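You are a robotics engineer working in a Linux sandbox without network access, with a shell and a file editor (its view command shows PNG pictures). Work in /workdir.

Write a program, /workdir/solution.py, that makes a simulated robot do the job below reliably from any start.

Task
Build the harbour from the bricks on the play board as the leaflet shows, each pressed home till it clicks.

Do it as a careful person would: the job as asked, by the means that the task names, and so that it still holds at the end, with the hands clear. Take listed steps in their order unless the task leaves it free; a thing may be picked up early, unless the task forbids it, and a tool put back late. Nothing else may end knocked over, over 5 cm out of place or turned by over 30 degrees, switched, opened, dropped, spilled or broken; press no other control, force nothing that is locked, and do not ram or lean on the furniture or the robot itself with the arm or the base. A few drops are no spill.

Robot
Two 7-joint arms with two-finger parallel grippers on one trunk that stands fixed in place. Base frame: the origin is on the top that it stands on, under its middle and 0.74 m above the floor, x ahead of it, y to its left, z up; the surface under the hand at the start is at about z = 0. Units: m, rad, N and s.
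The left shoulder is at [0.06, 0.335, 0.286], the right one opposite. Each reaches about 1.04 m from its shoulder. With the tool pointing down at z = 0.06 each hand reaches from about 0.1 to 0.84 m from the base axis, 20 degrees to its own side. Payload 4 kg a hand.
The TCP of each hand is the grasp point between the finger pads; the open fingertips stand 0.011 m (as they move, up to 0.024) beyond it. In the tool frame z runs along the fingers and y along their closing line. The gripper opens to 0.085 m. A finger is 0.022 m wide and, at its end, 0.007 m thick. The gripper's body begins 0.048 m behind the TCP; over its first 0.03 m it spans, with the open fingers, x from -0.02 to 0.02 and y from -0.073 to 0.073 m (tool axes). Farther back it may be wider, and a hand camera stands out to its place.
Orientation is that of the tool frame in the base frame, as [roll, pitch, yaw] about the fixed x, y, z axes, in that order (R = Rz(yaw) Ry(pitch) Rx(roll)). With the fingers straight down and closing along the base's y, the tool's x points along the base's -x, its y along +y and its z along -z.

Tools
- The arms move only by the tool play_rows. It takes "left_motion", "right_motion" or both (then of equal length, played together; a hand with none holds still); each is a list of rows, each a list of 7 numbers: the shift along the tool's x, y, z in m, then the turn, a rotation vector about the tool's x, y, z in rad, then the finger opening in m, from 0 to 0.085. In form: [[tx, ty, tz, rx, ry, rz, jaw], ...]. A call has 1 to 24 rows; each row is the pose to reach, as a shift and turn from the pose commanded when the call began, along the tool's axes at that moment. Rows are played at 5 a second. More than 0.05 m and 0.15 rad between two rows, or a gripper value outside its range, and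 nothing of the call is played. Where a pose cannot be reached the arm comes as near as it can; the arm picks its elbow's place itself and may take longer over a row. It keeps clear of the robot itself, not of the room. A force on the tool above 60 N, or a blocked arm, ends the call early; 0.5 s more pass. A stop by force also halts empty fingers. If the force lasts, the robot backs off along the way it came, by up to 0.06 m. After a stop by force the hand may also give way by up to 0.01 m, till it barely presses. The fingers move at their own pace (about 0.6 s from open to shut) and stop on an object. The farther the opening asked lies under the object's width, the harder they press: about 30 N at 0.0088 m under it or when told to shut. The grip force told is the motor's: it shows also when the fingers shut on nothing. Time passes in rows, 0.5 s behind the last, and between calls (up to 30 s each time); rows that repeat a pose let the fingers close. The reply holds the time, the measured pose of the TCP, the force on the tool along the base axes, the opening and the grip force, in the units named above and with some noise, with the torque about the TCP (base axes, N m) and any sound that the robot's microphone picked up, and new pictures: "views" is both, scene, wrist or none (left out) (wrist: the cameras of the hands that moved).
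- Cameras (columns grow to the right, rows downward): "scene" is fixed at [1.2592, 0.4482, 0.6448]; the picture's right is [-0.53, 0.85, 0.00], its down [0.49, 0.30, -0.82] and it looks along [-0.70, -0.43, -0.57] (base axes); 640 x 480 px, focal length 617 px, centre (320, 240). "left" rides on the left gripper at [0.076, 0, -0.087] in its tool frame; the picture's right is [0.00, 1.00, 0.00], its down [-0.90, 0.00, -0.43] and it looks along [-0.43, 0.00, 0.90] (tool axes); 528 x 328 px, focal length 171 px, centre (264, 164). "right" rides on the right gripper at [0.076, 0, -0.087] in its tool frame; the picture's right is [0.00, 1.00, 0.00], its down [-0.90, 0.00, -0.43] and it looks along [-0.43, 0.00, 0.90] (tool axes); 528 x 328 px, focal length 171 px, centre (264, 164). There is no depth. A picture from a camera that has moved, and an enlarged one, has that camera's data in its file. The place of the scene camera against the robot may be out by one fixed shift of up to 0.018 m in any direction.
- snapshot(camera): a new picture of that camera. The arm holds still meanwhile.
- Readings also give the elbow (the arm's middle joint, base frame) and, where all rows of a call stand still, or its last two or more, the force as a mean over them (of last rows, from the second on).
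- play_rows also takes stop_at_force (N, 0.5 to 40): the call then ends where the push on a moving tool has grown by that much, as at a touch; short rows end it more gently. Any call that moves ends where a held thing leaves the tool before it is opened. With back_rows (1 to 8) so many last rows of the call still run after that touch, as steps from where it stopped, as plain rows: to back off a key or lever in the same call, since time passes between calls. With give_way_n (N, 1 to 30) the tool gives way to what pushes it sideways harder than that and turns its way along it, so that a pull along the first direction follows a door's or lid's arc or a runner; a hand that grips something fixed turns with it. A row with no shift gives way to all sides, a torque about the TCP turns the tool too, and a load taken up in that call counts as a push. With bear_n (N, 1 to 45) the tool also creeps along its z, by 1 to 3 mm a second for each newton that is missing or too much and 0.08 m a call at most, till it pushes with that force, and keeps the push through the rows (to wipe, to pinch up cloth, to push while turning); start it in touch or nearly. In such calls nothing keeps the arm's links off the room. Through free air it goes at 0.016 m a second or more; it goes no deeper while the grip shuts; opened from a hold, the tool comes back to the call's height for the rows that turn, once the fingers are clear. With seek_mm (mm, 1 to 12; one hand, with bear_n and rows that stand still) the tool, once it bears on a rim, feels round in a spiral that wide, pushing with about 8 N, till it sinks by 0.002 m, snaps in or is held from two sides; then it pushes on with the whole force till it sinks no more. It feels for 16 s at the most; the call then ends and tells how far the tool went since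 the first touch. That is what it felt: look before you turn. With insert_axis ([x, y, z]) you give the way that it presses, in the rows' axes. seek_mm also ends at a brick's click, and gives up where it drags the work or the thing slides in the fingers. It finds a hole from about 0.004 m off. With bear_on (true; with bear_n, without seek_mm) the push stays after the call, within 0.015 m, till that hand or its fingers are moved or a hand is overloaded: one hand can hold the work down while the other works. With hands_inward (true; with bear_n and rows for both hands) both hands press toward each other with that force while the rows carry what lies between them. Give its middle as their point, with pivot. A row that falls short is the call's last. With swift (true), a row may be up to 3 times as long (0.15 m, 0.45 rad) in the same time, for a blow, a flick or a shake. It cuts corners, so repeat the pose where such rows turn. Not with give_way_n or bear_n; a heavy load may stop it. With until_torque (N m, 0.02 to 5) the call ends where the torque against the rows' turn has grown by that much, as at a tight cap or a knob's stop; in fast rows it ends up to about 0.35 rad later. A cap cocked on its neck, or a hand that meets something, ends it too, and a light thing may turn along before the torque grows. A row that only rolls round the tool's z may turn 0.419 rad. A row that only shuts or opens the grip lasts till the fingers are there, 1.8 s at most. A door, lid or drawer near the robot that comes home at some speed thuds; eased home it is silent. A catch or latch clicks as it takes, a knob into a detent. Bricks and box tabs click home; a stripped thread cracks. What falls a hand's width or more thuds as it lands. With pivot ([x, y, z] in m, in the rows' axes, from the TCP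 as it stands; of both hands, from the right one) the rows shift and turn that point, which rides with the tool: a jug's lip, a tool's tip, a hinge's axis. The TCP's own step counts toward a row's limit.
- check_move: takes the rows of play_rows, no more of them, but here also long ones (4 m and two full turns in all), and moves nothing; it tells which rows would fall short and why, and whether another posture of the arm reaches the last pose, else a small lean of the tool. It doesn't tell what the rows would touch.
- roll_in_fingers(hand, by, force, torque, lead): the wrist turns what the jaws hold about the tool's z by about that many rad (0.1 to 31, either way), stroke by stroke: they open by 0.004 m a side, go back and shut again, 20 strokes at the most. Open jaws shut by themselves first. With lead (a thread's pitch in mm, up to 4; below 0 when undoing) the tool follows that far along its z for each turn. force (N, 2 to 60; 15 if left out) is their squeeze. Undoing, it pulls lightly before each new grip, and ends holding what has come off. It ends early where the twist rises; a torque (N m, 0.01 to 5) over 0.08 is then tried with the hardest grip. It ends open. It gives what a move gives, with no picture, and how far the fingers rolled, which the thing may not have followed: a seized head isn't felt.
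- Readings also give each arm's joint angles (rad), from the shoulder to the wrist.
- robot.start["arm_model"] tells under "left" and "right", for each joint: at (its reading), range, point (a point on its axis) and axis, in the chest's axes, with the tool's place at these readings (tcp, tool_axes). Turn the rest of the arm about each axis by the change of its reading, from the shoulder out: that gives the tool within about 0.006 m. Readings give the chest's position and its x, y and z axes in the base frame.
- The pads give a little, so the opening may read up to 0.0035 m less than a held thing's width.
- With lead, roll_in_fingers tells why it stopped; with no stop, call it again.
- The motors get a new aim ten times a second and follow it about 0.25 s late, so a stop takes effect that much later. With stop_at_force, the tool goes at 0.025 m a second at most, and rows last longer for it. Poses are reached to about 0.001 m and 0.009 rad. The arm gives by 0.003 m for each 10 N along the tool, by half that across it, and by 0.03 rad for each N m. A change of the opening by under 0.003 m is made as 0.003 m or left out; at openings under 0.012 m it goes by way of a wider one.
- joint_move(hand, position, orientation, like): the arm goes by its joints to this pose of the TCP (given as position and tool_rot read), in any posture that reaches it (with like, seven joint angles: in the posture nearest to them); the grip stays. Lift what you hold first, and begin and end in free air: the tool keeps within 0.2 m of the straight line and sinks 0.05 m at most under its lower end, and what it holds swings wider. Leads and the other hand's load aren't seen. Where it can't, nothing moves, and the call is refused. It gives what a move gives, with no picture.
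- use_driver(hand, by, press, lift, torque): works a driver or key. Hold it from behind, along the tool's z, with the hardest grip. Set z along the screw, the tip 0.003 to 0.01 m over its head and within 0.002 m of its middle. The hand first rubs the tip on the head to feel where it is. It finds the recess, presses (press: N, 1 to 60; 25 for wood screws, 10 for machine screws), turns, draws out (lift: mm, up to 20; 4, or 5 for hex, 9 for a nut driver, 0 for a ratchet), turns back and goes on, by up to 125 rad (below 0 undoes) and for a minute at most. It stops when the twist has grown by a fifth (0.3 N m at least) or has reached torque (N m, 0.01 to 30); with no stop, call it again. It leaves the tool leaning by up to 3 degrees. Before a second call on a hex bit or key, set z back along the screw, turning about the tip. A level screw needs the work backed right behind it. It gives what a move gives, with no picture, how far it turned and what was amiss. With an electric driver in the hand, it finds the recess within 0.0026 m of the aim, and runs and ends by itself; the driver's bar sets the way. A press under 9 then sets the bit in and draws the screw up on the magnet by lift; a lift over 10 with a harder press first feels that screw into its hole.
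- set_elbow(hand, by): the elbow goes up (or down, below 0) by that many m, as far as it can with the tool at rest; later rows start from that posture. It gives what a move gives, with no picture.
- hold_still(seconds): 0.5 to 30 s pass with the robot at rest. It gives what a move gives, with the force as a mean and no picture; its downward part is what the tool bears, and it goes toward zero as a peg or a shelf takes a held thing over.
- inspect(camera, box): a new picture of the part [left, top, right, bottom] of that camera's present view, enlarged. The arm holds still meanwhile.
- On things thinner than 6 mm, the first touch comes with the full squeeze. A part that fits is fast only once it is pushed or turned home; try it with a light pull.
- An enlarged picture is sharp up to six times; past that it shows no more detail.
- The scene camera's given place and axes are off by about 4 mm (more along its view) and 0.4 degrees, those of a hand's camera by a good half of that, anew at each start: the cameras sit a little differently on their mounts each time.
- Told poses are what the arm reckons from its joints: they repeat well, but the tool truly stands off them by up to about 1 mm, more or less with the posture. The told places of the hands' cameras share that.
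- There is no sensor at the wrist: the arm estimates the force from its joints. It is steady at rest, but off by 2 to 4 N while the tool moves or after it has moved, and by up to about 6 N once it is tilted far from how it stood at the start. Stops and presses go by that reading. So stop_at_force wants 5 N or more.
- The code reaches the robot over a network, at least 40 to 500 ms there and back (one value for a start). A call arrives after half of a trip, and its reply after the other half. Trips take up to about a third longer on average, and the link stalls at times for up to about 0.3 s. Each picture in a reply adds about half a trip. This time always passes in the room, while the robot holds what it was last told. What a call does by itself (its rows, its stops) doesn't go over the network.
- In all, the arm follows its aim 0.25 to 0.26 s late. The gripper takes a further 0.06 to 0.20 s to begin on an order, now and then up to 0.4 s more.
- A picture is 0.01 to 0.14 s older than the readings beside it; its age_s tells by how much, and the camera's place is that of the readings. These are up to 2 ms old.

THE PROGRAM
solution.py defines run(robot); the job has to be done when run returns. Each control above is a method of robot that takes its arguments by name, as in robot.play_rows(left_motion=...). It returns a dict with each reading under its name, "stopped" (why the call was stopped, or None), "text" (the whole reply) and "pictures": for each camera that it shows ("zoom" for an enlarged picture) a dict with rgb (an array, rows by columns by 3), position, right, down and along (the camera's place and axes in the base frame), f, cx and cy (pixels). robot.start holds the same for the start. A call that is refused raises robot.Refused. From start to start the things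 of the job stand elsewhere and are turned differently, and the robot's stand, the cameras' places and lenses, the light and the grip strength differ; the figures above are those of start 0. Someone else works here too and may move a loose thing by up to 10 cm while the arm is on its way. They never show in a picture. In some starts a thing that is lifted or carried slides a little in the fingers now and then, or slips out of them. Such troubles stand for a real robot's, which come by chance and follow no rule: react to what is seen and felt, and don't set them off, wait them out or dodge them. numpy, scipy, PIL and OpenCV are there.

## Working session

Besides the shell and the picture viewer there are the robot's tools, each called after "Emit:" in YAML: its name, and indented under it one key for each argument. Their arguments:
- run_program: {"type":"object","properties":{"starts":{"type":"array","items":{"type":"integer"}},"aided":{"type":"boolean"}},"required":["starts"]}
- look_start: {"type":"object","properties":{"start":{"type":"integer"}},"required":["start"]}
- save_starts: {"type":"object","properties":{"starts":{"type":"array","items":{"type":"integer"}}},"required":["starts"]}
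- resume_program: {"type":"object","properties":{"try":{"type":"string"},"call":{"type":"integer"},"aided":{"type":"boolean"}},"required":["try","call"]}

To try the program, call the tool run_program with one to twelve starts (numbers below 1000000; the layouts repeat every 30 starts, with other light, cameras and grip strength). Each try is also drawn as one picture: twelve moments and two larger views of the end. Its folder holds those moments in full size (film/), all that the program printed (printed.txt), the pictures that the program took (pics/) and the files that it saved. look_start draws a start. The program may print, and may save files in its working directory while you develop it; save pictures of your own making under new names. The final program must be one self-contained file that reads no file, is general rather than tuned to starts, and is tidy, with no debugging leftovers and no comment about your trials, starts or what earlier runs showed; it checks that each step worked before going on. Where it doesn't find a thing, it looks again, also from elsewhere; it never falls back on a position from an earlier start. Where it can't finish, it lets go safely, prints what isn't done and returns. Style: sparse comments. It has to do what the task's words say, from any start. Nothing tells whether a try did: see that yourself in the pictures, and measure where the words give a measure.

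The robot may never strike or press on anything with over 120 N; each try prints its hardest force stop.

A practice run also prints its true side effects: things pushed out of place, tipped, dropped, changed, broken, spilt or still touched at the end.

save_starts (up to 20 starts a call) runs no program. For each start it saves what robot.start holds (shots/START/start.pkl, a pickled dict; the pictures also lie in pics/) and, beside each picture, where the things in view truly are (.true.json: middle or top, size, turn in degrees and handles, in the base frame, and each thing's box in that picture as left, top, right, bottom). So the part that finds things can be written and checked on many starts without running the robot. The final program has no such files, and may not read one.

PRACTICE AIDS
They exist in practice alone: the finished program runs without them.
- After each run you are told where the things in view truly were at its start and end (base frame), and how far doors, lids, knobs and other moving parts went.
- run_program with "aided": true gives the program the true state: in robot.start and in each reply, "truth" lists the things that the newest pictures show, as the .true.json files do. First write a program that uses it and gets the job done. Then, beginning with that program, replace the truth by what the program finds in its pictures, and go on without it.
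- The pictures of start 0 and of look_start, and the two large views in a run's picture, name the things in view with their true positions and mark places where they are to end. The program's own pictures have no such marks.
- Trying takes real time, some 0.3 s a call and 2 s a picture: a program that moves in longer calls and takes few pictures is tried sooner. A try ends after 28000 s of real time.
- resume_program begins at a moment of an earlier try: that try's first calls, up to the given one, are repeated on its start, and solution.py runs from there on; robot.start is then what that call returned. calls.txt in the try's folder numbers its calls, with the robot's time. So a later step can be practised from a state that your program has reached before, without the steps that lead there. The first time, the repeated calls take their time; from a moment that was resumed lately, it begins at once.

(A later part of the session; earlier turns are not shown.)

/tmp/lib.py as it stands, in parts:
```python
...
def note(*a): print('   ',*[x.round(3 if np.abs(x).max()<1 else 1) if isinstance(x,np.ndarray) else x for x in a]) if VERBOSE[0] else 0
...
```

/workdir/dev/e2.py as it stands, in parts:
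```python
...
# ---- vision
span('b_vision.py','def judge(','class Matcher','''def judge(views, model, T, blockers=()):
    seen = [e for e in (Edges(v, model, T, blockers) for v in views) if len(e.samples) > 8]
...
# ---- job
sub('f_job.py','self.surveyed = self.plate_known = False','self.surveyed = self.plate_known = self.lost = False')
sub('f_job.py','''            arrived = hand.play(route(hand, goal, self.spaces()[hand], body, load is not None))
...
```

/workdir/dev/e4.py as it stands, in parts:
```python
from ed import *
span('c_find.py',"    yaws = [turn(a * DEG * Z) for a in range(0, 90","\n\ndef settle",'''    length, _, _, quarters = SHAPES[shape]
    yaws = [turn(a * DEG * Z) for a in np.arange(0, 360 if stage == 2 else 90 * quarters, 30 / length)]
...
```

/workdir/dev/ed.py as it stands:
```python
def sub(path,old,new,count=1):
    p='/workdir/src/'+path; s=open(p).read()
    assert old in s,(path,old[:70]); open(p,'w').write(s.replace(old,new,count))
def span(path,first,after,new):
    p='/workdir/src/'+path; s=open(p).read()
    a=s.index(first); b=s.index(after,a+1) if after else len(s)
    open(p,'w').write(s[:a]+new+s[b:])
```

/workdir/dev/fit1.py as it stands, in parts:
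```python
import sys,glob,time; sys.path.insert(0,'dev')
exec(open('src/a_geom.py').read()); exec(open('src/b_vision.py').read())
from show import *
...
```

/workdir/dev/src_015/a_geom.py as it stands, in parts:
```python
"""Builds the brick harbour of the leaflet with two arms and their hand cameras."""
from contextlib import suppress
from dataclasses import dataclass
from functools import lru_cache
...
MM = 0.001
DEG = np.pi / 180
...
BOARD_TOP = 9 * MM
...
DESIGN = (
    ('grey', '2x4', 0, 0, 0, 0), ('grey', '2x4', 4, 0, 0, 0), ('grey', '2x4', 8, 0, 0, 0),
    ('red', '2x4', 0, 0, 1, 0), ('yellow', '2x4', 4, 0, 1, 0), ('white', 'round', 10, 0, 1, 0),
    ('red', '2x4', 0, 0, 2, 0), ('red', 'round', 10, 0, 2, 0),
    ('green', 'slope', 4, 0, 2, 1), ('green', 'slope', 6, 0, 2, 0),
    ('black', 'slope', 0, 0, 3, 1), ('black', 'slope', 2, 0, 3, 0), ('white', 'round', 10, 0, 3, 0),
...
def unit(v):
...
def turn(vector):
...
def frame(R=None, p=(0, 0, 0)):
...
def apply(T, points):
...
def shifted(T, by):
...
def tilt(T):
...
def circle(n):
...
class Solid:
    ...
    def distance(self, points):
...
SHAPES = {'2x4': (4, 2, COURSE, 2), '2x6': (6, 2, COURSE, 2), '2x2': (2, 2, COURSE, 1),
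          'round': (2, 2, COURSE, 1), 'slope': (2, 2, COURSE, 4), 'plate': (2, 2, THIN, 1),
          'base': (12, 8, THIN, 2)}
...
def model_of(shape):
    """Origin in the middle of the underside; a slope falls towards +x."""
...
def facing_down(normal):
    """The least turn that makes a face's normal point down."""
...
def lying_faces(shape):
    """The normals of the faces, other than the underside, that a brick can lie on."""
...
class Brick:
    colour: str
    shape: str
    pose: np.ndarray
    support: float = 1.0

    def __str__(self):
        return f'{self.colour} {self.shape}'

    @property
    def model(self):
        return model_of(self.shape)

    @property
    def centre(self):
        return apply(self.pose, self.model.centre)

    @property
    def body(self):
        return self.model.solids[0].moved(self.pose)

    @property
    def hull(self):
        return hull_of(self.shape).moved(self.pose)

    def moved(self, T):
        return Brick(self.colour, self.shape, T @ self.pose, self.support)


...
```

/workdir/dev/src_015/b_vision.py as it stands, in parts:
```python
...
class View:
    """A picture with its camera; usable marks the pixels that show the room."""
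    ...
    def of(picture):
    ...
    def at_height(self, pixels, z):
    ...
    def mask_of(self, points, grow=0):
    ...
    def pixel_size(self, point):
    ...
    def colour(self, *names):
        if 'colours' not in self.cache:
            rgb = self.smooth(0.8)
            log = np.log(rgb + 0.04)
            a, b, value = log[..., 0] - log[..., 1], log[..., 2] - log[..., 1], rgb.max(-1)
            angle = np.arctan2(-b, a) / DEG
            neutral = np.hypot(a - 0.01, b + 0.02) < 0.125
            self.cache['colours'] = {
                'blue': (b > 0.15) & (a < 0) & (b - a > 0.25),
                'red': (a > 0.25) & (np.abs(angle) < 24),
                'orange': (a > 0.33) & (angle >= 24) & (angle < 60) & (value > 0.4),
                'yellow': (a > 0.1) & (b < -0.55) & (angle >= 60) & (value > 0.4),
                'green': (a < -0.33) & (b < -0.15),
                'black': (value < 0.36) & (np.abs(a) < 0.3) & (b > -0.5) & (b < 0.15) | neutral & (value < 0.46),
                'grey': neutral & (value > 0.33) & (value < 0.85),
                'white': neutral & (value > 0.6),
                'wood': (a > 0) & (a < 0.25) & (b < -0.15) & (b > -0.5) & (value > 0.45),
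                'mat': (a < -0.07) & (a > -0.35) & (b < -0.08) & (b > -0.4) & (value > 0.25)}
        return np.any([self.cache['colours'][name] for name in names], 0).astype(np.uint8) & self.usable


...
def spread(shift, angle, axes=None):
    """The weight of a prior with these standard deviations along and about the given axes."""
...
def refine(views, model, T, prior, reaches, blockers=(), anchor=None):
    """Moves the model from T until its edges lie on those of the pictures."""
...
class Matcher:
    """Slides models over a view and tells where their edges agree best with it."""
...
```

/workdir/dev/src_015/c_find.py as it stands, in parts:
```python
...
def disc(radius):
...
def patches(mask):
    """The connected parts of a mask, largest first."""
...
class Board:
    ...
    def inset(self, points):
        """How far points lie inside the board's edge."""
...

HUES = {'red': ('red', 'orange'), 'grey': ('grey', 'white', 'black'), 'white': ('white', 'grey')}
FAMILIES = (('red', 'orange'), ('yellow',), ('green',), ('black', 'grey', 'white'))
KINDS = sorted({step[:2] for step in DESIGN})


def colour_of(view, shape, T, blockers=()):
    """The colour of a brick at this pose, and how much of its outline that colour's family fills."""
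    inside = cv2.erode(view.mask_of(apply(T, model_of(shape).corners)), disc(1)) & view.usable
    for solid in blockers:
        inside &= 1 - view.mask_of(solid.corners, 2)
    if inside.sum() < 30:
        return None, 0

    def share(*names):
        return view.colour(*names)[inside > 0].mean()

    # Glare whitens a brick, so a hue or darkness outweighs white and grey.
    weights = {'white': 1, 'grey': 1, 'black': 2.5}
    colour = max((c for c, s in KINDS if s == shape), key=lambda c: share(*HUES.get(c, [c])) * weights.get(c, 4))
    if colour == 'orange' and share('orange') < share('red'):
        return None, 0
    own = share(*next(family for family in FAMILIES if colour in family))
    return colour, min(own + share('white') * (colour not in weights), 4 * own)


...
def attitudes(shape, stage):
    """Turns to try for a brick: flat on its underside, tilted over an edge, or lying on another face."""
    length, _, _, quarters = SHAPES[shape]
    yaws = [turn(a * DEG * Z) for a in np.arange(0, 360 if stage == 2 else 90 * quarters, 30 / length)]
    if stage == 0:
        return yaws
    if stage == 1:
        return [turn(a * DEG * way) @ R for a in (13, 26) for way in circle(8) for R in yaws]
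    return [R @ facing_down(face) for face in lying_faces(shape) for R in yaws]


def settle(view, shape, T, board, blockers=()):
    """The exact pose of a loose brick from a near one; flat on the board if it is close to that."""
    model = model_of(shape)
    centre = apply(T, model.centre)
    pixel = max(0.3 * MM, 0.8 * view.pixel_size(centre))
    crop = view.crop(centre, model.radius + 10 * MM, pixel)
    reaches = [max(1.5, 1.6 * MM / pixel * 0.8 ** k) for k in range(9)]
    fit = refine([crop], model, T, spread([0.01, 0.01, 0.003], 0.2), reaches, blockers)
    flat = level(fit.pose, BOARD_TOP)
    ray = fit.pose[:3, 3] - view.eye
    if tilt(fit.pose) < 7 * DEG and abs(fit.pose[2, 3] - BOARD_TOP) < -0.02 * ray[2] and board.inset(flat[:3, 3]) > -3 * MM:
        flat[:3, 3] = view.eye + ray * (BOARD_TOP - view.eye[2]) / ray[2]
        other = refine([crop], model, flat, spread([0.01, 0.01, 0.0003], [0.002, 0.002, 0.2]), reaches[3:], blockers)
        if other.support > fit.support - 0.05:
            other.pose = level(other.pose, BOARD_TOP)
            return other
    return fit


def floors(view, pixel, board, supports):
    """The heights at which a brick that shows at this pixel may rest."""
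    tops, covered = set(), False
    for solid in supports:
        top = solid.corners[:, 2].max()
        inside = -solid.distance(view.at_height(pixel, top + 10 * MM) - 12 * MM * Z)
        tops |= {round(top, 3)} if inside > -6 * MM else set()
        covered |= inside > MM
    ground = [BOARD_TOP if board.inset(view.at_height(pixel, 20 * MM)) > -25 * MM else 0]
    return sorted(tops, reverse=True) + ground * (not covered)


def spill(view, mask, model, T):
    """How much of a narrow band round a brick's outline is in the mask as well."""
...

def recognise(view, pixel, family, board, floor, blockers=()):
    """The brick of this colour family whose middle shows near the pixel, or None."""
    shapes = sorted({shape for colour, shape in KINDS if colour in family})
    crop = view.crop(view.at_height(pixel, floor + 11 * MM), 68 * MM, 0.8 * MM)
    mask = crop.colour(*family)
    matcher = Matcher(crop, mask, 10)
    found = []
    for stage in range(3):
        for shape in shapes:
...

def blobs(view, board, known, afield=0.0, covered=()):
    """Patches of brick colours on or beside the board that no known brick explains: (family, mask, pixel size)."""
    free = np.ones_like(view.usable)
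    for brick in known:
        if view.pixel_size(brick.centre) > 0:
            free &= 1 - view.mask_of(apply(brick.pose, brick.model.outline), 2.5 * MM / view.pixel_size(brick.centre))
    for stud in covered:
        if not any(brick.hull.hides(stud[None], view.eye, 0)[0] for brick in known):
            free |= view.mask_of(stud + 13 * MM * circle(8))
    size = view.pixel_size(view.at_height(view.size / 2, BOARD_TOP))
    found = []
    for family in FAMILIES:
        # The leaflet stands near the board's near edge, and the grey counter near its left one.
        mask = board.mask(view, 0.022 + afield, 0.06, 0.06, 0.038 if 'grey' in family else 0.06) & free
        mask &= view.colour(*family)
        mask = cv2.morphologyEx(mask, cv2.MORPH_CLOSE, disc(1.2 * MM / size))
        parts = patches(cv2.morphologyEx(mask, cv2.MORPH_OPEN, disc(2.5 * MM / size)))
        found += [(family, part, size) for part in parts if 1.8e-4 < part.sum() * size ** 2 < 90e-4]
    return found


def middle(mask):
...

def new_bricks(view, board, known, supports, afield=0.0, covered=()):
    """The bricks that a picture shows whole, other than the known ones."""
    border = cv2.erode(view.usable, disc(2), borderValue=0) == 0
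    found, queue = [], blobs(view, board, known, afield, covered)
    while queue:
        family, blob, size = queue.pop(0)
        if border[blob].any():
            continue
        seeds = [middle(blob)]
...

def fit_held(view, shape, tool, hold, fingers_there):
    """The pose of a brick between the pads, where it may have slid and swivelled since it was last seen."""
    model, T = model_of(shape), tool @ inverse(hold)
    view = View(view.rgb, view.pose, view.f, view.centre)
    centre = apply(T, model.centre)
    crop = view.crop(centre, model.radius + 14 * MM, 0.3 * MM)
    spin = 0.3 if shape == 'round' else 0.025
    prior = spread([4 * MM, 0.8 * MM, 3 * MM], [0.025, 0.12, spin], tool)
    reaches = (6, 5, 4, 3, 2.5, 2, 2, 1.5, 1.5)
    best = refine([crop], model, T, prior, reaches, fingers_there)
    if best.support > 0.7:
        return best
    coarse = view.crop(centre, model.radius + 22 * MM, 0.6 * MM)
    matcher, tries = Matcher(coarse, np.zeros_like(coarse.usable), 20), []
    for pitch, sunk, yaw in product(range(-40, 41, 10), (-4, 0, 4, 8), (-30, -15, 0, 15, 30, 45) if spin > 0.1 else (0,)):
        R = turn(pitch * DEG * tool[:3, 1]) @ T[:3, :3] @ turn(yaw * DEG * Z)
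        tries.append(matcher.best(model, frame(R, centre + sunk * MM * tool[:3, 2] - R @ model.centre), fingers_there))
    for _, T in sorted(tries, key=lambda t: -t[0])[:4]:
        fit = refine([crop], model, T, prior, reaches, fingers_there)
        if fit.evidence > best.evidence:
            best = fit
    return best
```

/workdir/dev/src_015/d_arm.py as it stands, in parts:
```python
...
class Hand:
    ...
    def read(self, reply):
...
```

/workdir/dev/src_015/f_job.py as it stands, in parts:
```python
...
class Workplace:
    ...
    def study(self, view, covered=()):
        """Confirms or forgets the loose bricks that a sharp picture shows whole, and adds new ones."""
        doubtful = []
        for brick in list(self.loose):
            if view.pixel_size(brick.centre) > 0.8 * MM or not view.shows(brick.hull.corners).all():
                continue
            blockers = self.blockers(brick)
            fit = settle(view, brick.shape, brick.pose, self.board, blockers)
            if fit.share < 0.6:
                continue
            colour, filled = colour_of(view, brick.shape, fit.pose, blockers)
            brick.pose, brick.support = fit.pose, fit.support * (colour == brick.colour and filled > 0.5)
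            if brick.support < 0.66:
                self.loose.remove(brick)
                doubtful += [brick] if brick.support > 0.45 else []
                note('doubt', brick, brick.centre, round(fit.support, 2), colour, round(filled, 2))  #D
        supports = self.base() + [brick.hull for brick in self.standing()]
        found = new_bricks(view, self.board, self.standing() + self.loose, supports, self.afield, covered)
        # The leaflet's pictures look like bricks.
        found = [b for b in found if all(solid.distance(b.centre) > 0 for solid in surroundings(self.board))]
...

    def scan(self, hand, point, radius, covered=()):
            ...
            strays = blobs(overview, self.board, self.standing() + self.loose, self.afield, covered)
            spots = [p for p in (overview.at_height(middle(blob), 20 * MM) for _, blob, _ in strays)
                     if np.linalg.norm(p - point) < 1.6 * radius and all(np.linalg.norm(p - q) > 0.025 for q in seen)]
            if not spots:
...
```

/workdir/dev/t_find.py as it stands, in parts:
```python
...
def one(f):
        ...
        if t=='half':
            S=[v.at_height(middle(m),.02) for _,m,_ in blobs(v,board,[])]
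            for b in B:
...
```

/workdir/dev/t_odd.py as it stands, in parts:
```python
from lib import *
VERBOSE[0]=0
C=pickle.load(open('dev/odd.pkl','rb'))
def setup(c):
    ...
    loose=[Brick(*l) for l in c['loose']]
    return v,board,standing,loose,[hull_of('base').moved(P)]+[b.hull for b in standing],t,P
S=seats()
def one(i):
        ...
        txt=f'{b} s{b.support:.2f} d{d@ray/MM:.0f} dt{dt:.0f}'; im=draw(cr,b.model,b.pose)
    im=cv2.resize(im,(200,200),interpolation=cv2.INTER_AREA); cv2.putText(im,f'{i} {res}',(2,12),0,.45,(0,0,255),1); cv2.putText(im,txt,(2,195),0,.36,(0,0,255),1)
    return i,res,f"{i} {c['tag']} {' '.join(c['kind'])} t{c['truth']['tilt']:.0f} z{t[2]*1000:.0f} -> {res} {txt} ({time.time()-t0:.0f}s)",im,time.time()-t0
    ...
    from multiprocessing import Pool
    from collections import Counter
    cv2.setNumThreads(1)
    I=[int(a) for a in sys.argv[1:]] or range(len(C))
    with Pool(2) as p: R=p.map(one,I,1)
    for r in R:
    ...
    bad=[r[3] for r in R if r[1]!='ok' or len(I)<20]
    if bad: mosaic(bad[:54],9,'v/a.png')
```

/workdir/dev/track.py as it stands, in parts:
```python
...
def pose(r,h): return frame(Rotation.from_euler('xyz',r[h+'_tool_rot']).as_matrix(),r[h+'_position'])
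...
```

```bash
cd /workdir; export OMP_NUM_THREADS=1; cat > dev/e20.py <<'E'
from ed import *
sub('a_geom.py',"from contextlib import suppress\n","from collections import Counter\nfrom contextlib import suppress\n")
sub('b_vision.py',"""                'wood': (a > 0)""","""                'pink': (a > 0.1) & (np.abs(angle) < 24) & (value > 0.6),
                'wood': (a > 0)""")
span('c_find.py',"HUES = {","def colour_of",'''HUES = {'red': ('red', 'orange'), 'grey': ('grey', 'white', 'black'), 'white': ('white', 'grey')}
GLARE = {'red': ('white', 'pink'), 'orange': ('white', 'pink'), 'yellow': ('white',), 'green': ('white', 'mat')}
FAMILIES = (('red', 'orange'), ('yellow',), ('green',), ('black', 'grey', 'white'))
KINDS = Counter(step[:2] for step in DESIGN)


''')
sub('c_find.py',"""    own = share(*next(family for family in FAMILIES if colour in family))
    return colour, min(own + share('white') * (colour not in weights), 4 * own)
""","""    family = next(family for family in FAMILIES if colour in family)
    return colour, min(share(*family, *GLARE.get(colour, ())), 4 * share(*family))


def fills(fit, filled):
    \"\"\"Whether there is colour enough within an outline; clear edges make up for glare.\"\"\"
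    return filled > (0.25 if fit.support > 0.75 else 0.5)
""")
sub('c_find.py',"(c for c, s in KINDS if s == shape)","(c for c, s in sorted(KINDS) if s == shape)")
span('c_find.py','''    """Turns to try for a brick: flat''',"def settle",'''    """Turns to try for a brick: flat on its underside, tilted over an edge, lying on another face, or anyhow."""
    length, _, _, quarters = SHAPES[shape]
    yaws = [turn(a * DEG * Z) for a in np.arange(0, 360 if stage == 2 else 90 * quarters, 30 / length)]
    if stage == 0:
        return yaws
    if stage == 1:
        return [turn(a * DEG * way) @ R for a in (13, 26) for way in circle(8) for R in yaws]
    if stage == 2:
        return [R @ facing_down(face) for face in lying_faces(shape) for R in yaws]
    return [turn(a * way) @ R for a in np.arange(0, 181, 18) * DEG for way in circle(round(1 + 17 * np.sin(a)))
            for R in yaws]


''')
sub('c_find.py',"""    fit = refine([crop], model, T, spread([0.01, 0.01, 0.003], 0.2), reaches, blockers)
    flat =""","""    prior = spread([0.01, 0.01, 0.003], 0.2)
    fit = refine([crop], model, T, prior, reaches, blockers)
    if 0.35 < fit.support < 0.7:
        starts = [shifted(fit.pose, by * unit(centre - view.eye)) for by in np.array([-20, -10, 10, 20]) * MM]
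        others = [refine([crop], model, P, prior, reaches[:1] * 3 + reaches, blockers) for P in starts]
        others = [f for f in others if f.support > fit.support + 0.1 and apply(f.pose, model.corners)[:, 2].min() > -3 * MM]
        fit = max([fit] + others, key=lambda f: f.support)
    flat =""")
span('c_find.py',"def recognise","def blobs",'''def recognise(view, pixel, odds, board, floor, blockers, stages=(0, 1, 2)):
    """The brick whose middle shows near the pixel, or None; the odds weigh the kinds that it may be of."""
    crop = view.crop(view.at_height(pixel, floor + 11 * MM), 68 * MM, 0.8 * MM)
    mask = crop.colour(*next(family for family in FAMILIES if min(odds)[0] in family))
    matcher = Matcher(crop, mask, 10)
    found = []
    for stage in stages:
        for shape in sorted({shape for _, shape in odds}):
            model, tries = model_of(shape), []
            for R in attitudes(shape, stage):
                rise = model.centre[2] - 3 * MM if stage % 2 else -((model.corners - model.centre) @ R[2]).min()
                T = frame(R, view.at_height(pixel, floor + rise) - R @ model.centre)
                tries.append(matcher.best(model, T, blockers))
            tries.sort(key=lambda t: -t[0])
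            prior = spread([0.01, 0.01, 0.004], 0.25 if stage else [0.08, 0.08, 0.25])
            for _, T in tries[:(6 if shape == 'round' else 2, 6, 6, 12)[stage]]:
                fit = refine([crop], model, T, prior, (4, 3, 3, 2, 2, 1.5), blockers)
                colour, filled = colour_of(crop, shape, fit.pose, blockers)
                if fills(fit, filled) and fit.share > 0.6:
                    spilt = spill(crop, mask, model, fit.pose)
                    likely = odds.get((colour, shape), 0.5) * (1 if tilt(fit.pose) < 45 * DEG else 0.7)
                    found.append((fit.evidence * (1 - spilt) * filled * likely, fit, shape, spilt))
        if found:
            _, fit, shape, spilt = max(found, key=lambda f: f[0])
            on_board = board.inset(fit.pose[:3, 3]) > 12 * MM and tilt(fit.pose) < 5 * DEG
            if fit.support > 0.62 and spilt < 0.1 and (stage or on_board):
                break
    if not found:
        return None
    fit = settle(view, shape, fit.pose, board, blockers)
    colour, filled = colour_of(crop, shape, fit.pose, blockers)
    note('   seen', stages, round(floor, 3), colour, shape, f't{tilt(fit.pose) / DEG:.0f} s{fit.support:.2f} h{fit.holes:.2f} f{filled:.2f} p{spilt:.2f}', fit.pose[:3, 3]) if fit.support > 0.45 and (fit.support < 0.7 or spilt > 0.2) else 0  #D
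    if fit.support < 0.45 + 0.4 * spilt + 0.08 * (fit.holes < 0.4) or not fills(fit, filled):
        return None
    return Brick(colour, shape, fit.pose, fit.support)


''')
span('c_find.py',"def new_bricks","def fit_held",'''def explain(view, family, blob, board, known, supports):
    """The brick that best accounts for a patch of colour, or None."""
    seeds, pixels = [middle(blob)], np.argwhere(blob)[:, ::-1].astype(np.float32)
    place = view.at_height(seeds[0], 20 * MM)
    if len(pixels) * view.pixel_size(place) ** 2 > 14e-4:
        seeds += list(cv2.kmeans(pixels, 2, None, (cv2.TERM_CRITERIA_MAX_ITER, 10, 0), 2, 0)[2])
    blockers = [brick.body for brick in known if np.linalg.norm(brick.centre - place) < 0.1]
    missing = KINDS - Counter((brick.colour, brick.shape) for brick in known)
    odds = {kind: 1 if kind in missing else 0.7 for kind in KINDS if kind[0] in family}
    ways = [(seed, odds, floor, (0, 1, 2)) for seed in seeds for floor in floors(view, seed, board, supports)]
    wanted = {kind: 1 for kind in odds if kind in missing}
    if wanted and len(missing) <= 3:
        heights = floors(view, seeds[0], board, supports)
        ways += [(seeds[0], wanted, floor, (3,)) for floor in np.arange(min(heights), max(heights) + 0.02, 0.016) + 0.004]
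    best, most = None, 0
    for seed, kinds, floor, stages in ways:
        brick = recognise(view, seed, kinds, board, floor, blockers, stages)
        if brick and all(other.hull.distance(brick.centre) > 0 for other in known):
            outline = view.mask_of(apply(brick.pose, brick.model.outline), 1.5 * MM / view.pixel_size(place))
            explained, upright = outline[blob].mean(), tilt(brick.pose) < 45 * DEG
            score = explained * (brick.support - 0.3) * (1 if upright else 0.75) * odds.get((brick.colour, brick.shape), 0)
            if score > most:
                best, most = brick, score
            if explained > 0.85 and brick.support > (0.6 if tilt(brick.pose) < 5 * DEG else 0.72):
                break
    return best


def new_bricks(view, board, known, supports, afield=0.0, covered=()):
    """The bricks that a picture shows whole, other than the known ones."""
    border = cv2.erode(view.usable, disc(2), borderValue=0) == 0
    found, queue = [], blobs(view, board, known, afield, covered)
    while queue:
        family, blob = queue.pop(0)
        brick = None if border[blob].any() else explain(view, family, blob, board, known + found, supports)
        if brick:
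            found.append(brick)
            rest = blobs(view, board, known + found, afield, covered)
            queue += [(other, part) for other, part in rest if other == family and (part & blob).any()]
    return found


''')
sub('c_find.py',"found += [(family, part, size) for part in parts","found += [(family, part) for part in parts")
sub('c_find.py','no known brick explains: (family, mask, pixel size)."""','no known brick explains: (family, mask)."""')
sub('f_job.py',"for _, blob, _ in strays","for _, blob in strays")
sub('f_job.py',"(colour == brick.colour and filled > 0.5)","(colour == brick.colour and fills(fit, filled))")
E
cd dev && python3 e20.py && cd .. && python3 - <<'E'
s=open('/workdir/dev/t_find.py').read().replace("for _,m,_ in blobs","for _,m in blobs"); open('/workdir/dev/t_find.py','w').write(s)
s=open('/workdir/dev/t_odd.py').read()
s=s.replace("""    return v,board,standing""","""    rest=KINDS-Counter((b.colour,b.shape) for b in standing+loose)-Counter([c['kind']])
    loose+=[Brick(*k,frame(None,(0,0,3.))) for k in rest.elements()]
    return v,board,standing""")
open('/workdir/dev/t_odd.py','w').write(s)
E
time python3 dev/t_odd.py
```

```text
4 014_10#126 grey 2x4 t32 z42 -> kind white slope s0.68 d-4 dt12 (6s)
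5 014_10#128 grey 2x4 t32 z42 -> pose grey 2x4 s0.74 d-7 dt-0 (1s)
6 014_10#189 red 2x4 t180 z21 -> none  (0s)
7 014_10#191 red 2x4 t180 z21 -> none  (0s)
8 014_10#194 red 2x4 t180 z21 -> none  (0s)
10 014_10#198 red 2x4 t180 z21 -> none  (0s)
11 014_10#213 red 2x4 t0 z31 -> none  (0s)
12 014_10#215 red 2x4 t0 z31 -> none  (0s)
19 014_19#103 grey 2x4 t180 z21 -> none  (0s)
28 014_19#323 grey 2x4 t180 z21 -> none  (0s)
33 014_21#542 white round t3 z50 -> none  (0s)
44 014_22#538 black slope t0 z31 -> none  (0s)
61 014_23#615 black slope t140 z15 -> none  (0s)
62 014_23#621 black slope t140 z15 -> none  (0s)
66 014_23#770 black slope t140 z15 -> none  (5s)
70 015_18#356 black slope t39 z84 -> none  (22s)
72 015_18#379 black slope t39 z84 -> none  (20s)
88 015_21#304 green slope t106 z73 -> pose green slope s0.58 d-6 dt-17 (11s)
89 015_21#311 green slope t106 z73 -> none  (14s)
97 015_22#283 green slope t41 z63 -> pose green slope s0.77 d48 dt29 (6s)
113 015_23#478 green slope t140 z15 -> pose green slope s0.75 d10 dt-115 (1s)
114 015_23#481 green slope t140 z15 -> pose green slope s0.68 d-5 dt-132 (5s)
115 015_23#496 green slope t140 z15 -> pose green slope s0.75 d12 dt-118 (1s)
116 015_23#502 green slope t140 z15 -> pose green slope s0.55 d-3 dt-113 (5s)
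117 015_23#623 green slope t140 z15 -> pose green slope s0.73 d-1 dt-106 (1s)
121 015_23#777 green slope t140 z15 -> pose green slope s0.84 d1 dt-115 (1s)
122 015_23#779 green slope t140 z15 -> pose green slope s0.70 d-1 dt-117 (6s)
123 015_23#825 green slope t139 z36 -> depth green slope s0.74 d9 dt8 (1s)
144 015_28#148 grey 2x4 t23 z38 -> pose grey 2x4 s0.68 d-8 dt-0 (6s)
146 015_28#293 red 2x4 t0 z70 -> none  (32s)
148 015_28#336 red round t59 z54 -> none  (7s)
149 015_28#340 red round t59 z54 -> none  (7s)
150 015_28#348 red round t59 z54 -> pose red round s0.75 d35 dt34 (12s)
151 015_28#366 red round t59 z54 -> pose red round s0.70 d41 dt36 (12s)
156 015_29#281 red round t72 z33 -> none  (0s)
Counter({'ok': 123, 'none': 20, 'pose': 13, 'kind': 1, 'depth': 1}) mean time 2.8503813637962825
real	3m52.365s
user	7m37.770s
sys	0m0.602s
```

```bash
cd /workdir; export OMP_NUM_THREADS=1; sed -i 's/^VERBOSE\[0\]=0/VERBOSE[0]=len(sys.argv)>1/; s/im=cv2.resize(im,(200,200)/im=cv2.resize(im,(200,200) if len(sys.argv)==1 else (380,380)/; s/mosaic(bad\[:54\],9,/mosaic(bad[:54],9 if len(sys.argv)==1 else 4,/; s/with Pool(2) as p/with Pool(1+(len(sys.argv)==1)) as p/' dev/t_odd.py; python3 dev/t_odd.py 70 88 89 97 146 148 150 116 2>&1 | cut -c1-150
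```

```text
       seen (0, 1, 2) 0.058 green slope t88 s0.53 h0.00 f0.82 p0.00 [0.56  0.006 0.073]
       seen (0, 1, 2) 0.038 green slope t75 s0.59 h0.00 f0.51 p0.30 [0.553 0.009 0.055]
       seen (3,) 0.039 green slope t110 s0.49 h0.00 f0.95 p0.12 [0.541 0.006 0.05 ]
       seen (3,) 0.055 green slope t77 s0.48 h0.00 f0.94 p0.07 [0.569 0.013 0.061]
       seen (3,) 0.071 green slope t89 s0.58 h0.00 f0.96 p0.01 [0.562 0.005 0.077]
       seen (0, 1, 2) 0.04 green slope t20 s0.53 h0.27 f1.00 p0.23 [ 0.577 -0.064  0.036]
       seen (0, 1, 2) 0.021 green round t95 s0.52 h0.00 f0.98 p0.25 [ 0.554 -0.066  0.036]
       seen (0, 1, 2) 0.04 green slope t20 s0.53 h0.26 f1.00 p0.22 [ 0.577 -0.064  0.037]
       seen (0, 1, 2) 0.021 green round t95 s0.49 h0.00 f1.00 p0.24 [ 0.555 -0.065  0.037]
       seen (0, 1, 2) 0.038 red 2x4 t13 s0.81 h0.00 f0.87 p0.25 [ 0.517 -0.087  0.021]
       seen (0, 1, 2) 0.038 None 2x4 t19 s0.57 h0.22 f0.00 p0.30 [ 0.514 -0.049  0.023]
       seen (0, 1, 2) 0.019 None 2x4 t97 s0.60 h0.00 f0.00 p0.29 [ 0.517 -0.056  0.049]
       seen (3,) 0.055 None 2x4 t31 s0.48 h0.25 f0.00 p0.27 [ 0.523 -0.083  0.036]
       seen (0, 1, 2) 0.039 red 2x4 t1 s0.45 h0.53 f0.92 p0.09 [0.514 0.027 0.035]
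       seen (3,) 0.024 red round t101 s0.46 h0.00 f0.94 p0.23 [0.488 0.045 0.034]
       seen (0, 1, 2) 0.019 red round t93 s0.65 h0.00 f1.00 p0.22 [0.489 0.037 0.015]
       seen (3,) 0.023 red round t93 s0.75 h0.00 f1.00 p0.23 [0.49  0.038 0.02 ]
       seen (3,) 0.039 red round t122 s0.63 h0.00 f1.00 p0.07 [0.502 0.024 0.052]
       seen (0, 1, 2) 0.009 green slope t27 s0.55 h0.02 f0.96 p0.00 [ 0.637 -0.125  0.007]
       seen (3,) 0.013 green slope t27 s0.55 h0.02 f0.98 p0.00 [ 0.637 -0.125  0.007]
70 015_18#356 black slope t39 z84 -> none  (24s)
88 015_21#304 green slope t106 z73 -> pose green slope s0.58 d-6 dt-17 (12s)
89 015_21#311 green slope t106 z73 -> none  (15s)
97 015_22#283 green slope t41 z63 -> pose green slope s0.77 d48 dt29 (6s)
146 015_28#293 red 2x4 t0 z70 -> none  (30s)
148 015_28#336 red round t59 z54 -> none  (6s)
150 015_28#348 red round t59 z54 -> pose red round s0.75 d35 dt34 (11s)
116 015_23#502 green slope t140 z15 -> pose green slope s0.55 d-3 dt-113 (5s)
Counter({'none': 4, 'pose': 4}) mean time 13.568434357643127
```

View /workdir/v/a.png

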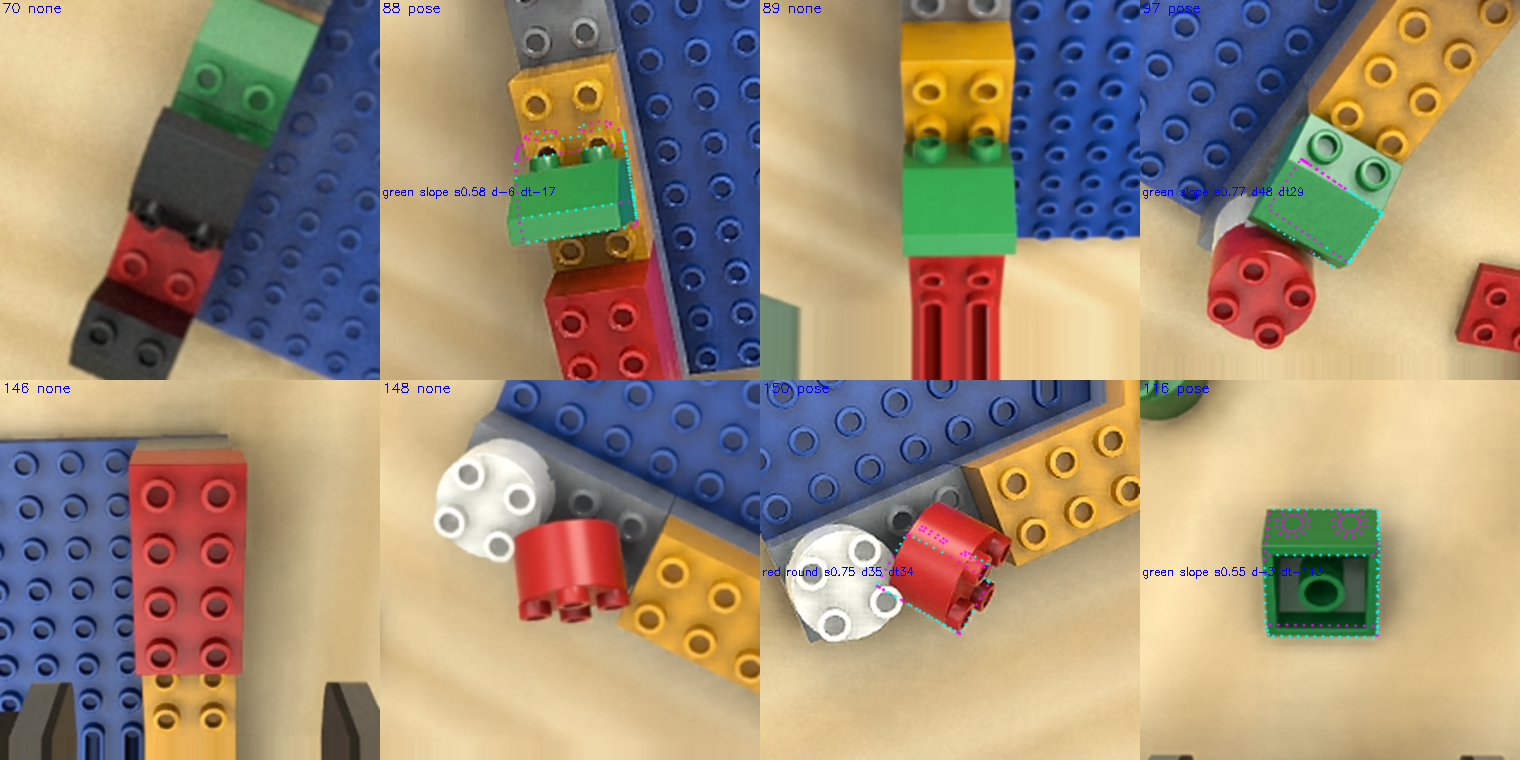

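```bash
cd /workdir; export OMP_NUM_THREADS=1; cat > dev/e21.py <<'E'
from ed import *
span('c_find.py','''    """Turns to try for a brick: flat''',"def settle",'''    """Turns to try for a brick: flat on its underside, tilted over an edge, or lying on another face."""
    length, _, _, quarters = SHAPES[shape]
    yaws = [turn(a * DEG * Z) for a in np.arange(0, 360 if stage == 2 else 90 * quarters, 30 / length)]
    if stage == 0:
        return yaws
    if stage == 1:
        return [turn(a * DEG * way) @ R for a in (13, 26) for way in circle(8) for R in yaws]
    return [R @ facing_down(face) for face in lying_faces(shape) for R in yaws]


@lru_cache(None)
def all_attitudes(shape):
    tilts = [turn(a * way) for a in np.arange(0, 181, 12) * DEG for way in circle(round(1 + 29 * np.sin(a)))]
    yaws = [turn(a * DEG * Z) for a in np.arange(0, 90 * SHAPES[shape][3], 11.25)]
    return (np.array(tilts)[:, None] @ np.array(yaws)).reshape(-1, 3, 3)


def poses_on_floor(view, pixel, floor, shape, stage):
    model = model_of(shape)
    for R in attitudes(shape, stage):
        rise = model.centre[2] - 3 * MM if stage == 1 else -((model.corners - model.centre) @ R[2]).min()
        yield frame(R, view.at_height(pixel, floor + rise) - R @ model.centre)


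def poses_by_outline(crop, mask, distance, shape):
    """The poses, however turned and at about this distance, in which a shape has most nearly the outline of a mask."""
    model, ways, turns = model_of(shape), circle(24)[:, :2], all_attitudes(shape)
    points = (model.outline - model.centre) @ turns.transpose(0, 2, 1)
    extents = (points[..., :2] / (distance + points[..., 2:]) @ ways.T).max(1)
    seen = ((np.argwhere(mask)[:, ::-1] - crop.centre) @ ways.T).max(0) / crop.f
    middles, seen_middle = extents @ ways / 12, seen @ ways / 12
    extents, seen = extents - middles @ ways.T, seen - ways @ seen_middle
    scales = (extents @ seen / (extents ** 2).sum(1)).clip(0.85, 1.4)
    for k in np.argsort(np.linalg.norm(scales[:, None] * extents - seen, axis=1))[:300]:
        centre = distance / scales[k] * np.r_[seen_middle - scales[k] * middles[k], 1]
        yield crop.pose @ frame(turns[k], centre - turns[k] @ model.centre)


def has_room(model, T, board, blockers):
    """Whether a brick in this pose is not sunk into the ground or into another."""
    points = apply(T, np.vstack([model.samples[:, :3], model.centre]))
    ground = board.ground(points.mean(0) * (1, 1, 0)) * (board.inset(points).min() > 0)
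    return min([points[:, 2].min() - ground] + [solid.distance(points).min() for solid in blockers]) > -6 * MM


''')
sub('c_find.py',"and apply(f.pose, model.corners)[:, 2].min() > -3 * MM]","and has_room(model, f.pose, board, blockers)]")
span('c_find.py',"def recognise","    if not found:",'''def recognise(view, point, stages, odds, board, blockers):
    """The brick that shows near a point, or None.

    Each stage lists shapes with poses to try; the odds weigh the kinds that the brick may be of.
    """
    crop = view.crop(point, 68 * MM, 0.8 * MM)
    mask = crop.colour(*family_of(min(odds)[0]))
    matcher = Matcher(crop, mask, 10)
    found = []
    for stage, shapes in enumerate(stages):
        for shape, poses, count in shapes:
            model = model_of(shape)
            tries = sorted((matcher.best(model, T, blockers) for T in poses), key=lambda t: -t[0])
            for _, T in tries[:count]:
                prior = spread([0.01, 0.01, 0.004], 0.25 if tilt(T) > DEG else [0.08, 0.08, 0.25])
                fit = refine([crop], model, T, prior, (4, 3, 3, 2, 2, 1.5), blockers)
                colour, filled = colour_of(crop, shape, fit.pose, blockers)
                if fills(fit, filled) and fit.share > 0.6 and has_room(model, fit.pose, board, blockers):
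                    spilt = spill(crop, mask, model, fit.pose)
                    likely = odds.get((colour, shape), 0.5) * (1 if tilt(fit.pose) < 45 * DEG else 0.7)
                    found.append((fit.evidence * (1 - spilt) * filled * likely, fit, shape, spilt))
        if found:
            _, fit, shape, spilt = max(found, key=lambda f: f[0])
            on_board = board.inset(fit.pose[:3, 3]) > 12 * MM and tilt(fit.pose) < 5 * DEG
            if fit.support > 0.62 and spilt < 0.1 and (stage or on_board):
                break
''')
sub('c_find.py',"note('   seen', stages, round(floor, 3), colour","note('   seen', len(stages), round(point[2], 3), colour")
sub('c_find.py',"""    family = next(family for family in FAMILIES if colour in family)
    return colour, min(share(*family, *GLARE.get(colour, ())), 4 * share(*family))
""","""    return colour, min(share(*family_of(colour), *GLARE.get(colour, ())), 4 * share(*family_of(colour)))
""")
sub('c_find.py',"def colour_of(","""def family_of(colour):
    return next(family for family in FAMILIES if colour in family)


def colour_of(""")
span('c_find.py',"def explain","def new_bricks",'''def readings(view, family, blob, board, known, supports):
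    """Bricks that a patch of colour may show, each with the odds of its kind; the plainest readings come first."""
    seeds, pixels = [middle(blob)], np.argwhere(blob)[:, ::-1].astype(np.float32)
    place = view.at_height(seeds[0], 20 * MM)
    if len(pixels) * view.pixel_size(place) ** 2 > 14e-4:
        seeds += list(cv2.kmeans(pixels, 2, None, (cv2.TERM_CRITERIA_MAX_ITER, 10, 0), 2, 0)[2])
    blockers = [brick.body for brick in known if np.linalg.norm(brick.centre - place) < 0.1]
    missing = KINDS - Counter(brick.kind for brick in known)
    odds = {kind: 1 if kind in missing else 0.7 for kind in KINDS if kind[0] in family}
    for seed, floor in [(seed, floor) for seed in seeds for floor in floors(view, seed, board, supports)]:
        stages = [[(shape, poses_on_floor(view, seed, floor, shape, stage), 6 if stage or shape == 'round' else 2)
                   for shape in sorted({shape for _, shape in odds})] for stage in range(3)]
        yield recognise(view, view.at_height(seed, floor + 11 * MM), stages, odds, board, blockers), odds
    # When few bricks are missing, one of them may have fallen and lie anyhow.
    for colour, shape in sorted(missing.keys() & odds.keys()) if len(missing) <= 3 else ():
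        crop = view.crop(place, 75 * MM, 0.8 * MM)
        mask = crop.colour(*(family if colour in ('grey', 'white') else [colour]))
        for brick in known:
            if brick.colour in HUES.get(colour, [colour]) and crop.pixel_size(brick.centre) > 0:
                mask = mask & (1 - crop.mask_of(apply(brick.pose, brick.model.outline), 1))
        inside = View(blob.astype(np.float32), view.pose, view.f, view.centre).crop(place, 75 * MM, 0.8 * MM).rgb > 0.5
        for part in [part for part in patches(cv2.morphologyEx(mask, cv2.MORPH_OPEN, disc(2))) if (part & inside).any()][:1]:
            poses = poses_by_outline(crop, part, np.linalg.norm(place - view.eye), shape)
            point = crop.at_height(middle(part), 35 * MM)
            yield recognise(view, point, [[(shape, poses, 20)]], odds, board, blockers), odds


def explain(view, family, blob, board, known, supports):
    """The brick that best accounts for a patch of colour, or None."""
    best, most = None, 0
    for brick, odds in readings(view, family, blob, board, known, supports):
        if brick and all(other.hull.distance(brick.centre) > 0 for other in known):
            outline = view.mask_of(apply(brick.pose, brick.model.outline), 1.5 * MM / view.pixel_size(brick.centre))
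            explained, upright = outline[blob].mean(), tilt(brick.pose) < 45 * DEG
            score = explained * (brick.support - 0.3) * (1 if upright else 0.75) * odds.get(brick.kind, 0)
            if score > most:
                best, most = brick, score
            if explained > 0.85 and brick.support > (0.6 if tilt(brick.pose) < 5 * DEG else 0.72):
                break
    return best


''')
sub('a_geom.py',"""    @property
    def model(self):""","""    @property
    def kind(self):
        return self.colour, self.shape

    @property
    def model(self):""")
sub('c_find.py',"    ground = board.ground(points.mean(0) * (1, 1, 0)) * (board.inset(points).min() > 0)\n","    ground = BOARD_TOP if board.inset(points).min() > 0 else 0\n")
E
cd dev && python3 e21.py && cd .. && time python3 dev/t_odd.py | grep -v "none  (0s)"
```

```text
4 014_10#126 grey 2x4 t32 z42 -> kind white slope s0.68 d-4 dt12 (2s)
5 014_10#128 grey 2x4 t32 z42 -> pose grey 2x4 s0.74 d-7 dt-0 (1s)
29 014_21#100 grey 2x4 t33 z36 -> none  (5s)
30 014_21#103 grey 2x4 t33 z36 -> none  (5s)
31 014_21#106 grey 2x4 t33 z36 -> none  (5s)
32 014_21#109 grey 2x4 t33 z36 -> none  (5s)
66 014_23#770 black slope t140 z15 -> none  (2s)
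70 015_18#356 black slope t39 z84 -> none  (10s)
72 015_18#379 black slope t39 z84 -> none  (7s)
74 015_19#58 grey 2x4 t34 z37 -> none  (2s)
75 015_19#137 grey 2x4 t34 z37 -> none  (5s)
76 015_19#235 grey 2x4 t34 z37 -> none  (2s)
77 015_19#242 grey 2x4 t34 z37 -> none  (2s)
91 015_21#446 white round t90 z25 -> none  (5s)
92 015_21#451 white round t90 z25 -> none  (2s)
97 015_22#283 green slope t41 z63 -> pose green slope s0.58 d2 dt73 (2s)
114 015_23#481 green slope t140 z15 -> pose green slope s0.68 d-5 dt-132 (1s)
115 015_23#496 green slope t140 z15 -> pose green slope s0.73 d2 dt-134 (1s)
121 015_23#777 green slope t140 z15 -> pose green slope s0.84 d1 dt-115 (1s)
122 015_23#779 green slope t140 z15 -> pose green slope s0.70 d-1 dt-117 (2s)
123 015_23#825 green slope t139 z36 -> depth green slope s0.74 d9 dt8 (1s)
144 015_28#148 grey 2x4 t23 z38 -> pose grey 2x4 s0.68 d-8 dt-0 (3s)
146 015_28#293 red 2x4 t0 z70 -> none  (32s)
147 015_28#295 red 2x4 t0 z70 -> none  (24s)
150 015_28#348 red round t59 z54 -> none  (6s)
Counter({'ok': 120, 'none': 29, 'pose': 7, 'kind': 1, 'depth': 1}) mean time 2.296434574489352
real	3m8.422s
user	5m56.134s
sys	0m1.004s
```

```bash
cd /workdir; export OMP_NUM_THREADS=1; cat > dev/e22.py <<'E'
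from ed import *
span('c_find.py','''    """Turns to try for a brick: flat''',"@lru_cache(None)\ndef all_attitudes",'''    """Turns to try for a brick: flat, tilted over an edge, or leaning and lying on another face."""
    length, _, _, quarters = SHAPES[shape]
    yaws = [turn(a * DEG * Z) for a in np.arange(0, 360, 30 / length)]
    unlike = yaws[:3 * length * quarters]
    if stage == 0:
        return unlike
    tilted = [turn(a * DEG * way) @ R for a in ((13, 26) if stage == 1 else (34,)) for way in circle(8) for R in unlike]
    return tilted if stage == 1 else tilted + [R @ facing_down(face) for face in lying_faces(shape) for R in yaws]


''')
E
cd dev && python3 e22.py && cd .. && python3 dev/t_odd.py 29 31 32 74 76 91 92 97 150 70 72 147 2>&1 | cut -c1-150
```

```text
       seen 3 0.02 grey 2x4 t33 s0.85 h0.95 f0.95 p0.22 [0.589 0.218 0.026]
       seen 3 0.02 grey 2x4 t34 s0.71 h0.78 f0.95 p0.21 [ 0.528 -0.213  0.027]
       seen 3 0.02 white round t90 s0.48 h0.13 f0.57 p0.09 [0.688 0.099 0.024]
       seen 3 0.068 red plate t29 s0.58 h0.77 f1.00 p0.43 [ 0.52  -0.099  0.068]
29 014_21#100 grey 2x4 t33 z36 -> ok grey 2x4 s0.84 d0 dt0 (3s)
31 014_21#106 grey 2x4 t33 z36 -> ok grey 2x4 s0.84 d0 dt0 (3s)
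32 014_21#109 grey 2x4 t33 z36 -> ok grey 2x4 s0.85 d0 dt0 (3s)
74 015_19#58 grey 2x4 t34 z37 -> ok grey 2x4 s0.86 d1 dt-0 (2s)
76 015_19#235 grey 2x4 t34 z37 -> ok grey 2x4 s0.71 d0 dt0 (3s)
91 015_21#446 white round t90 z25 -> none  (7s)
92 015_21#451 white round t90 z25 -> none  (3s)
97 015_22#283 green slope t41 z63 -> ok green slope s0.86 d0 dt1 (1s)
150 015_28#348 red round t59 z54 -> none  (8s)
70 015_18#356 black slope t39 z84 -> none  (18s)
72 015_18#379 black slope t39 z84 -> none  (14s)
147 015_28#295 red 2x4 t0 z70 -> none  (29s)
Counter({'ok': 6, 'none': 6}) mean time 7.75726838906606
```

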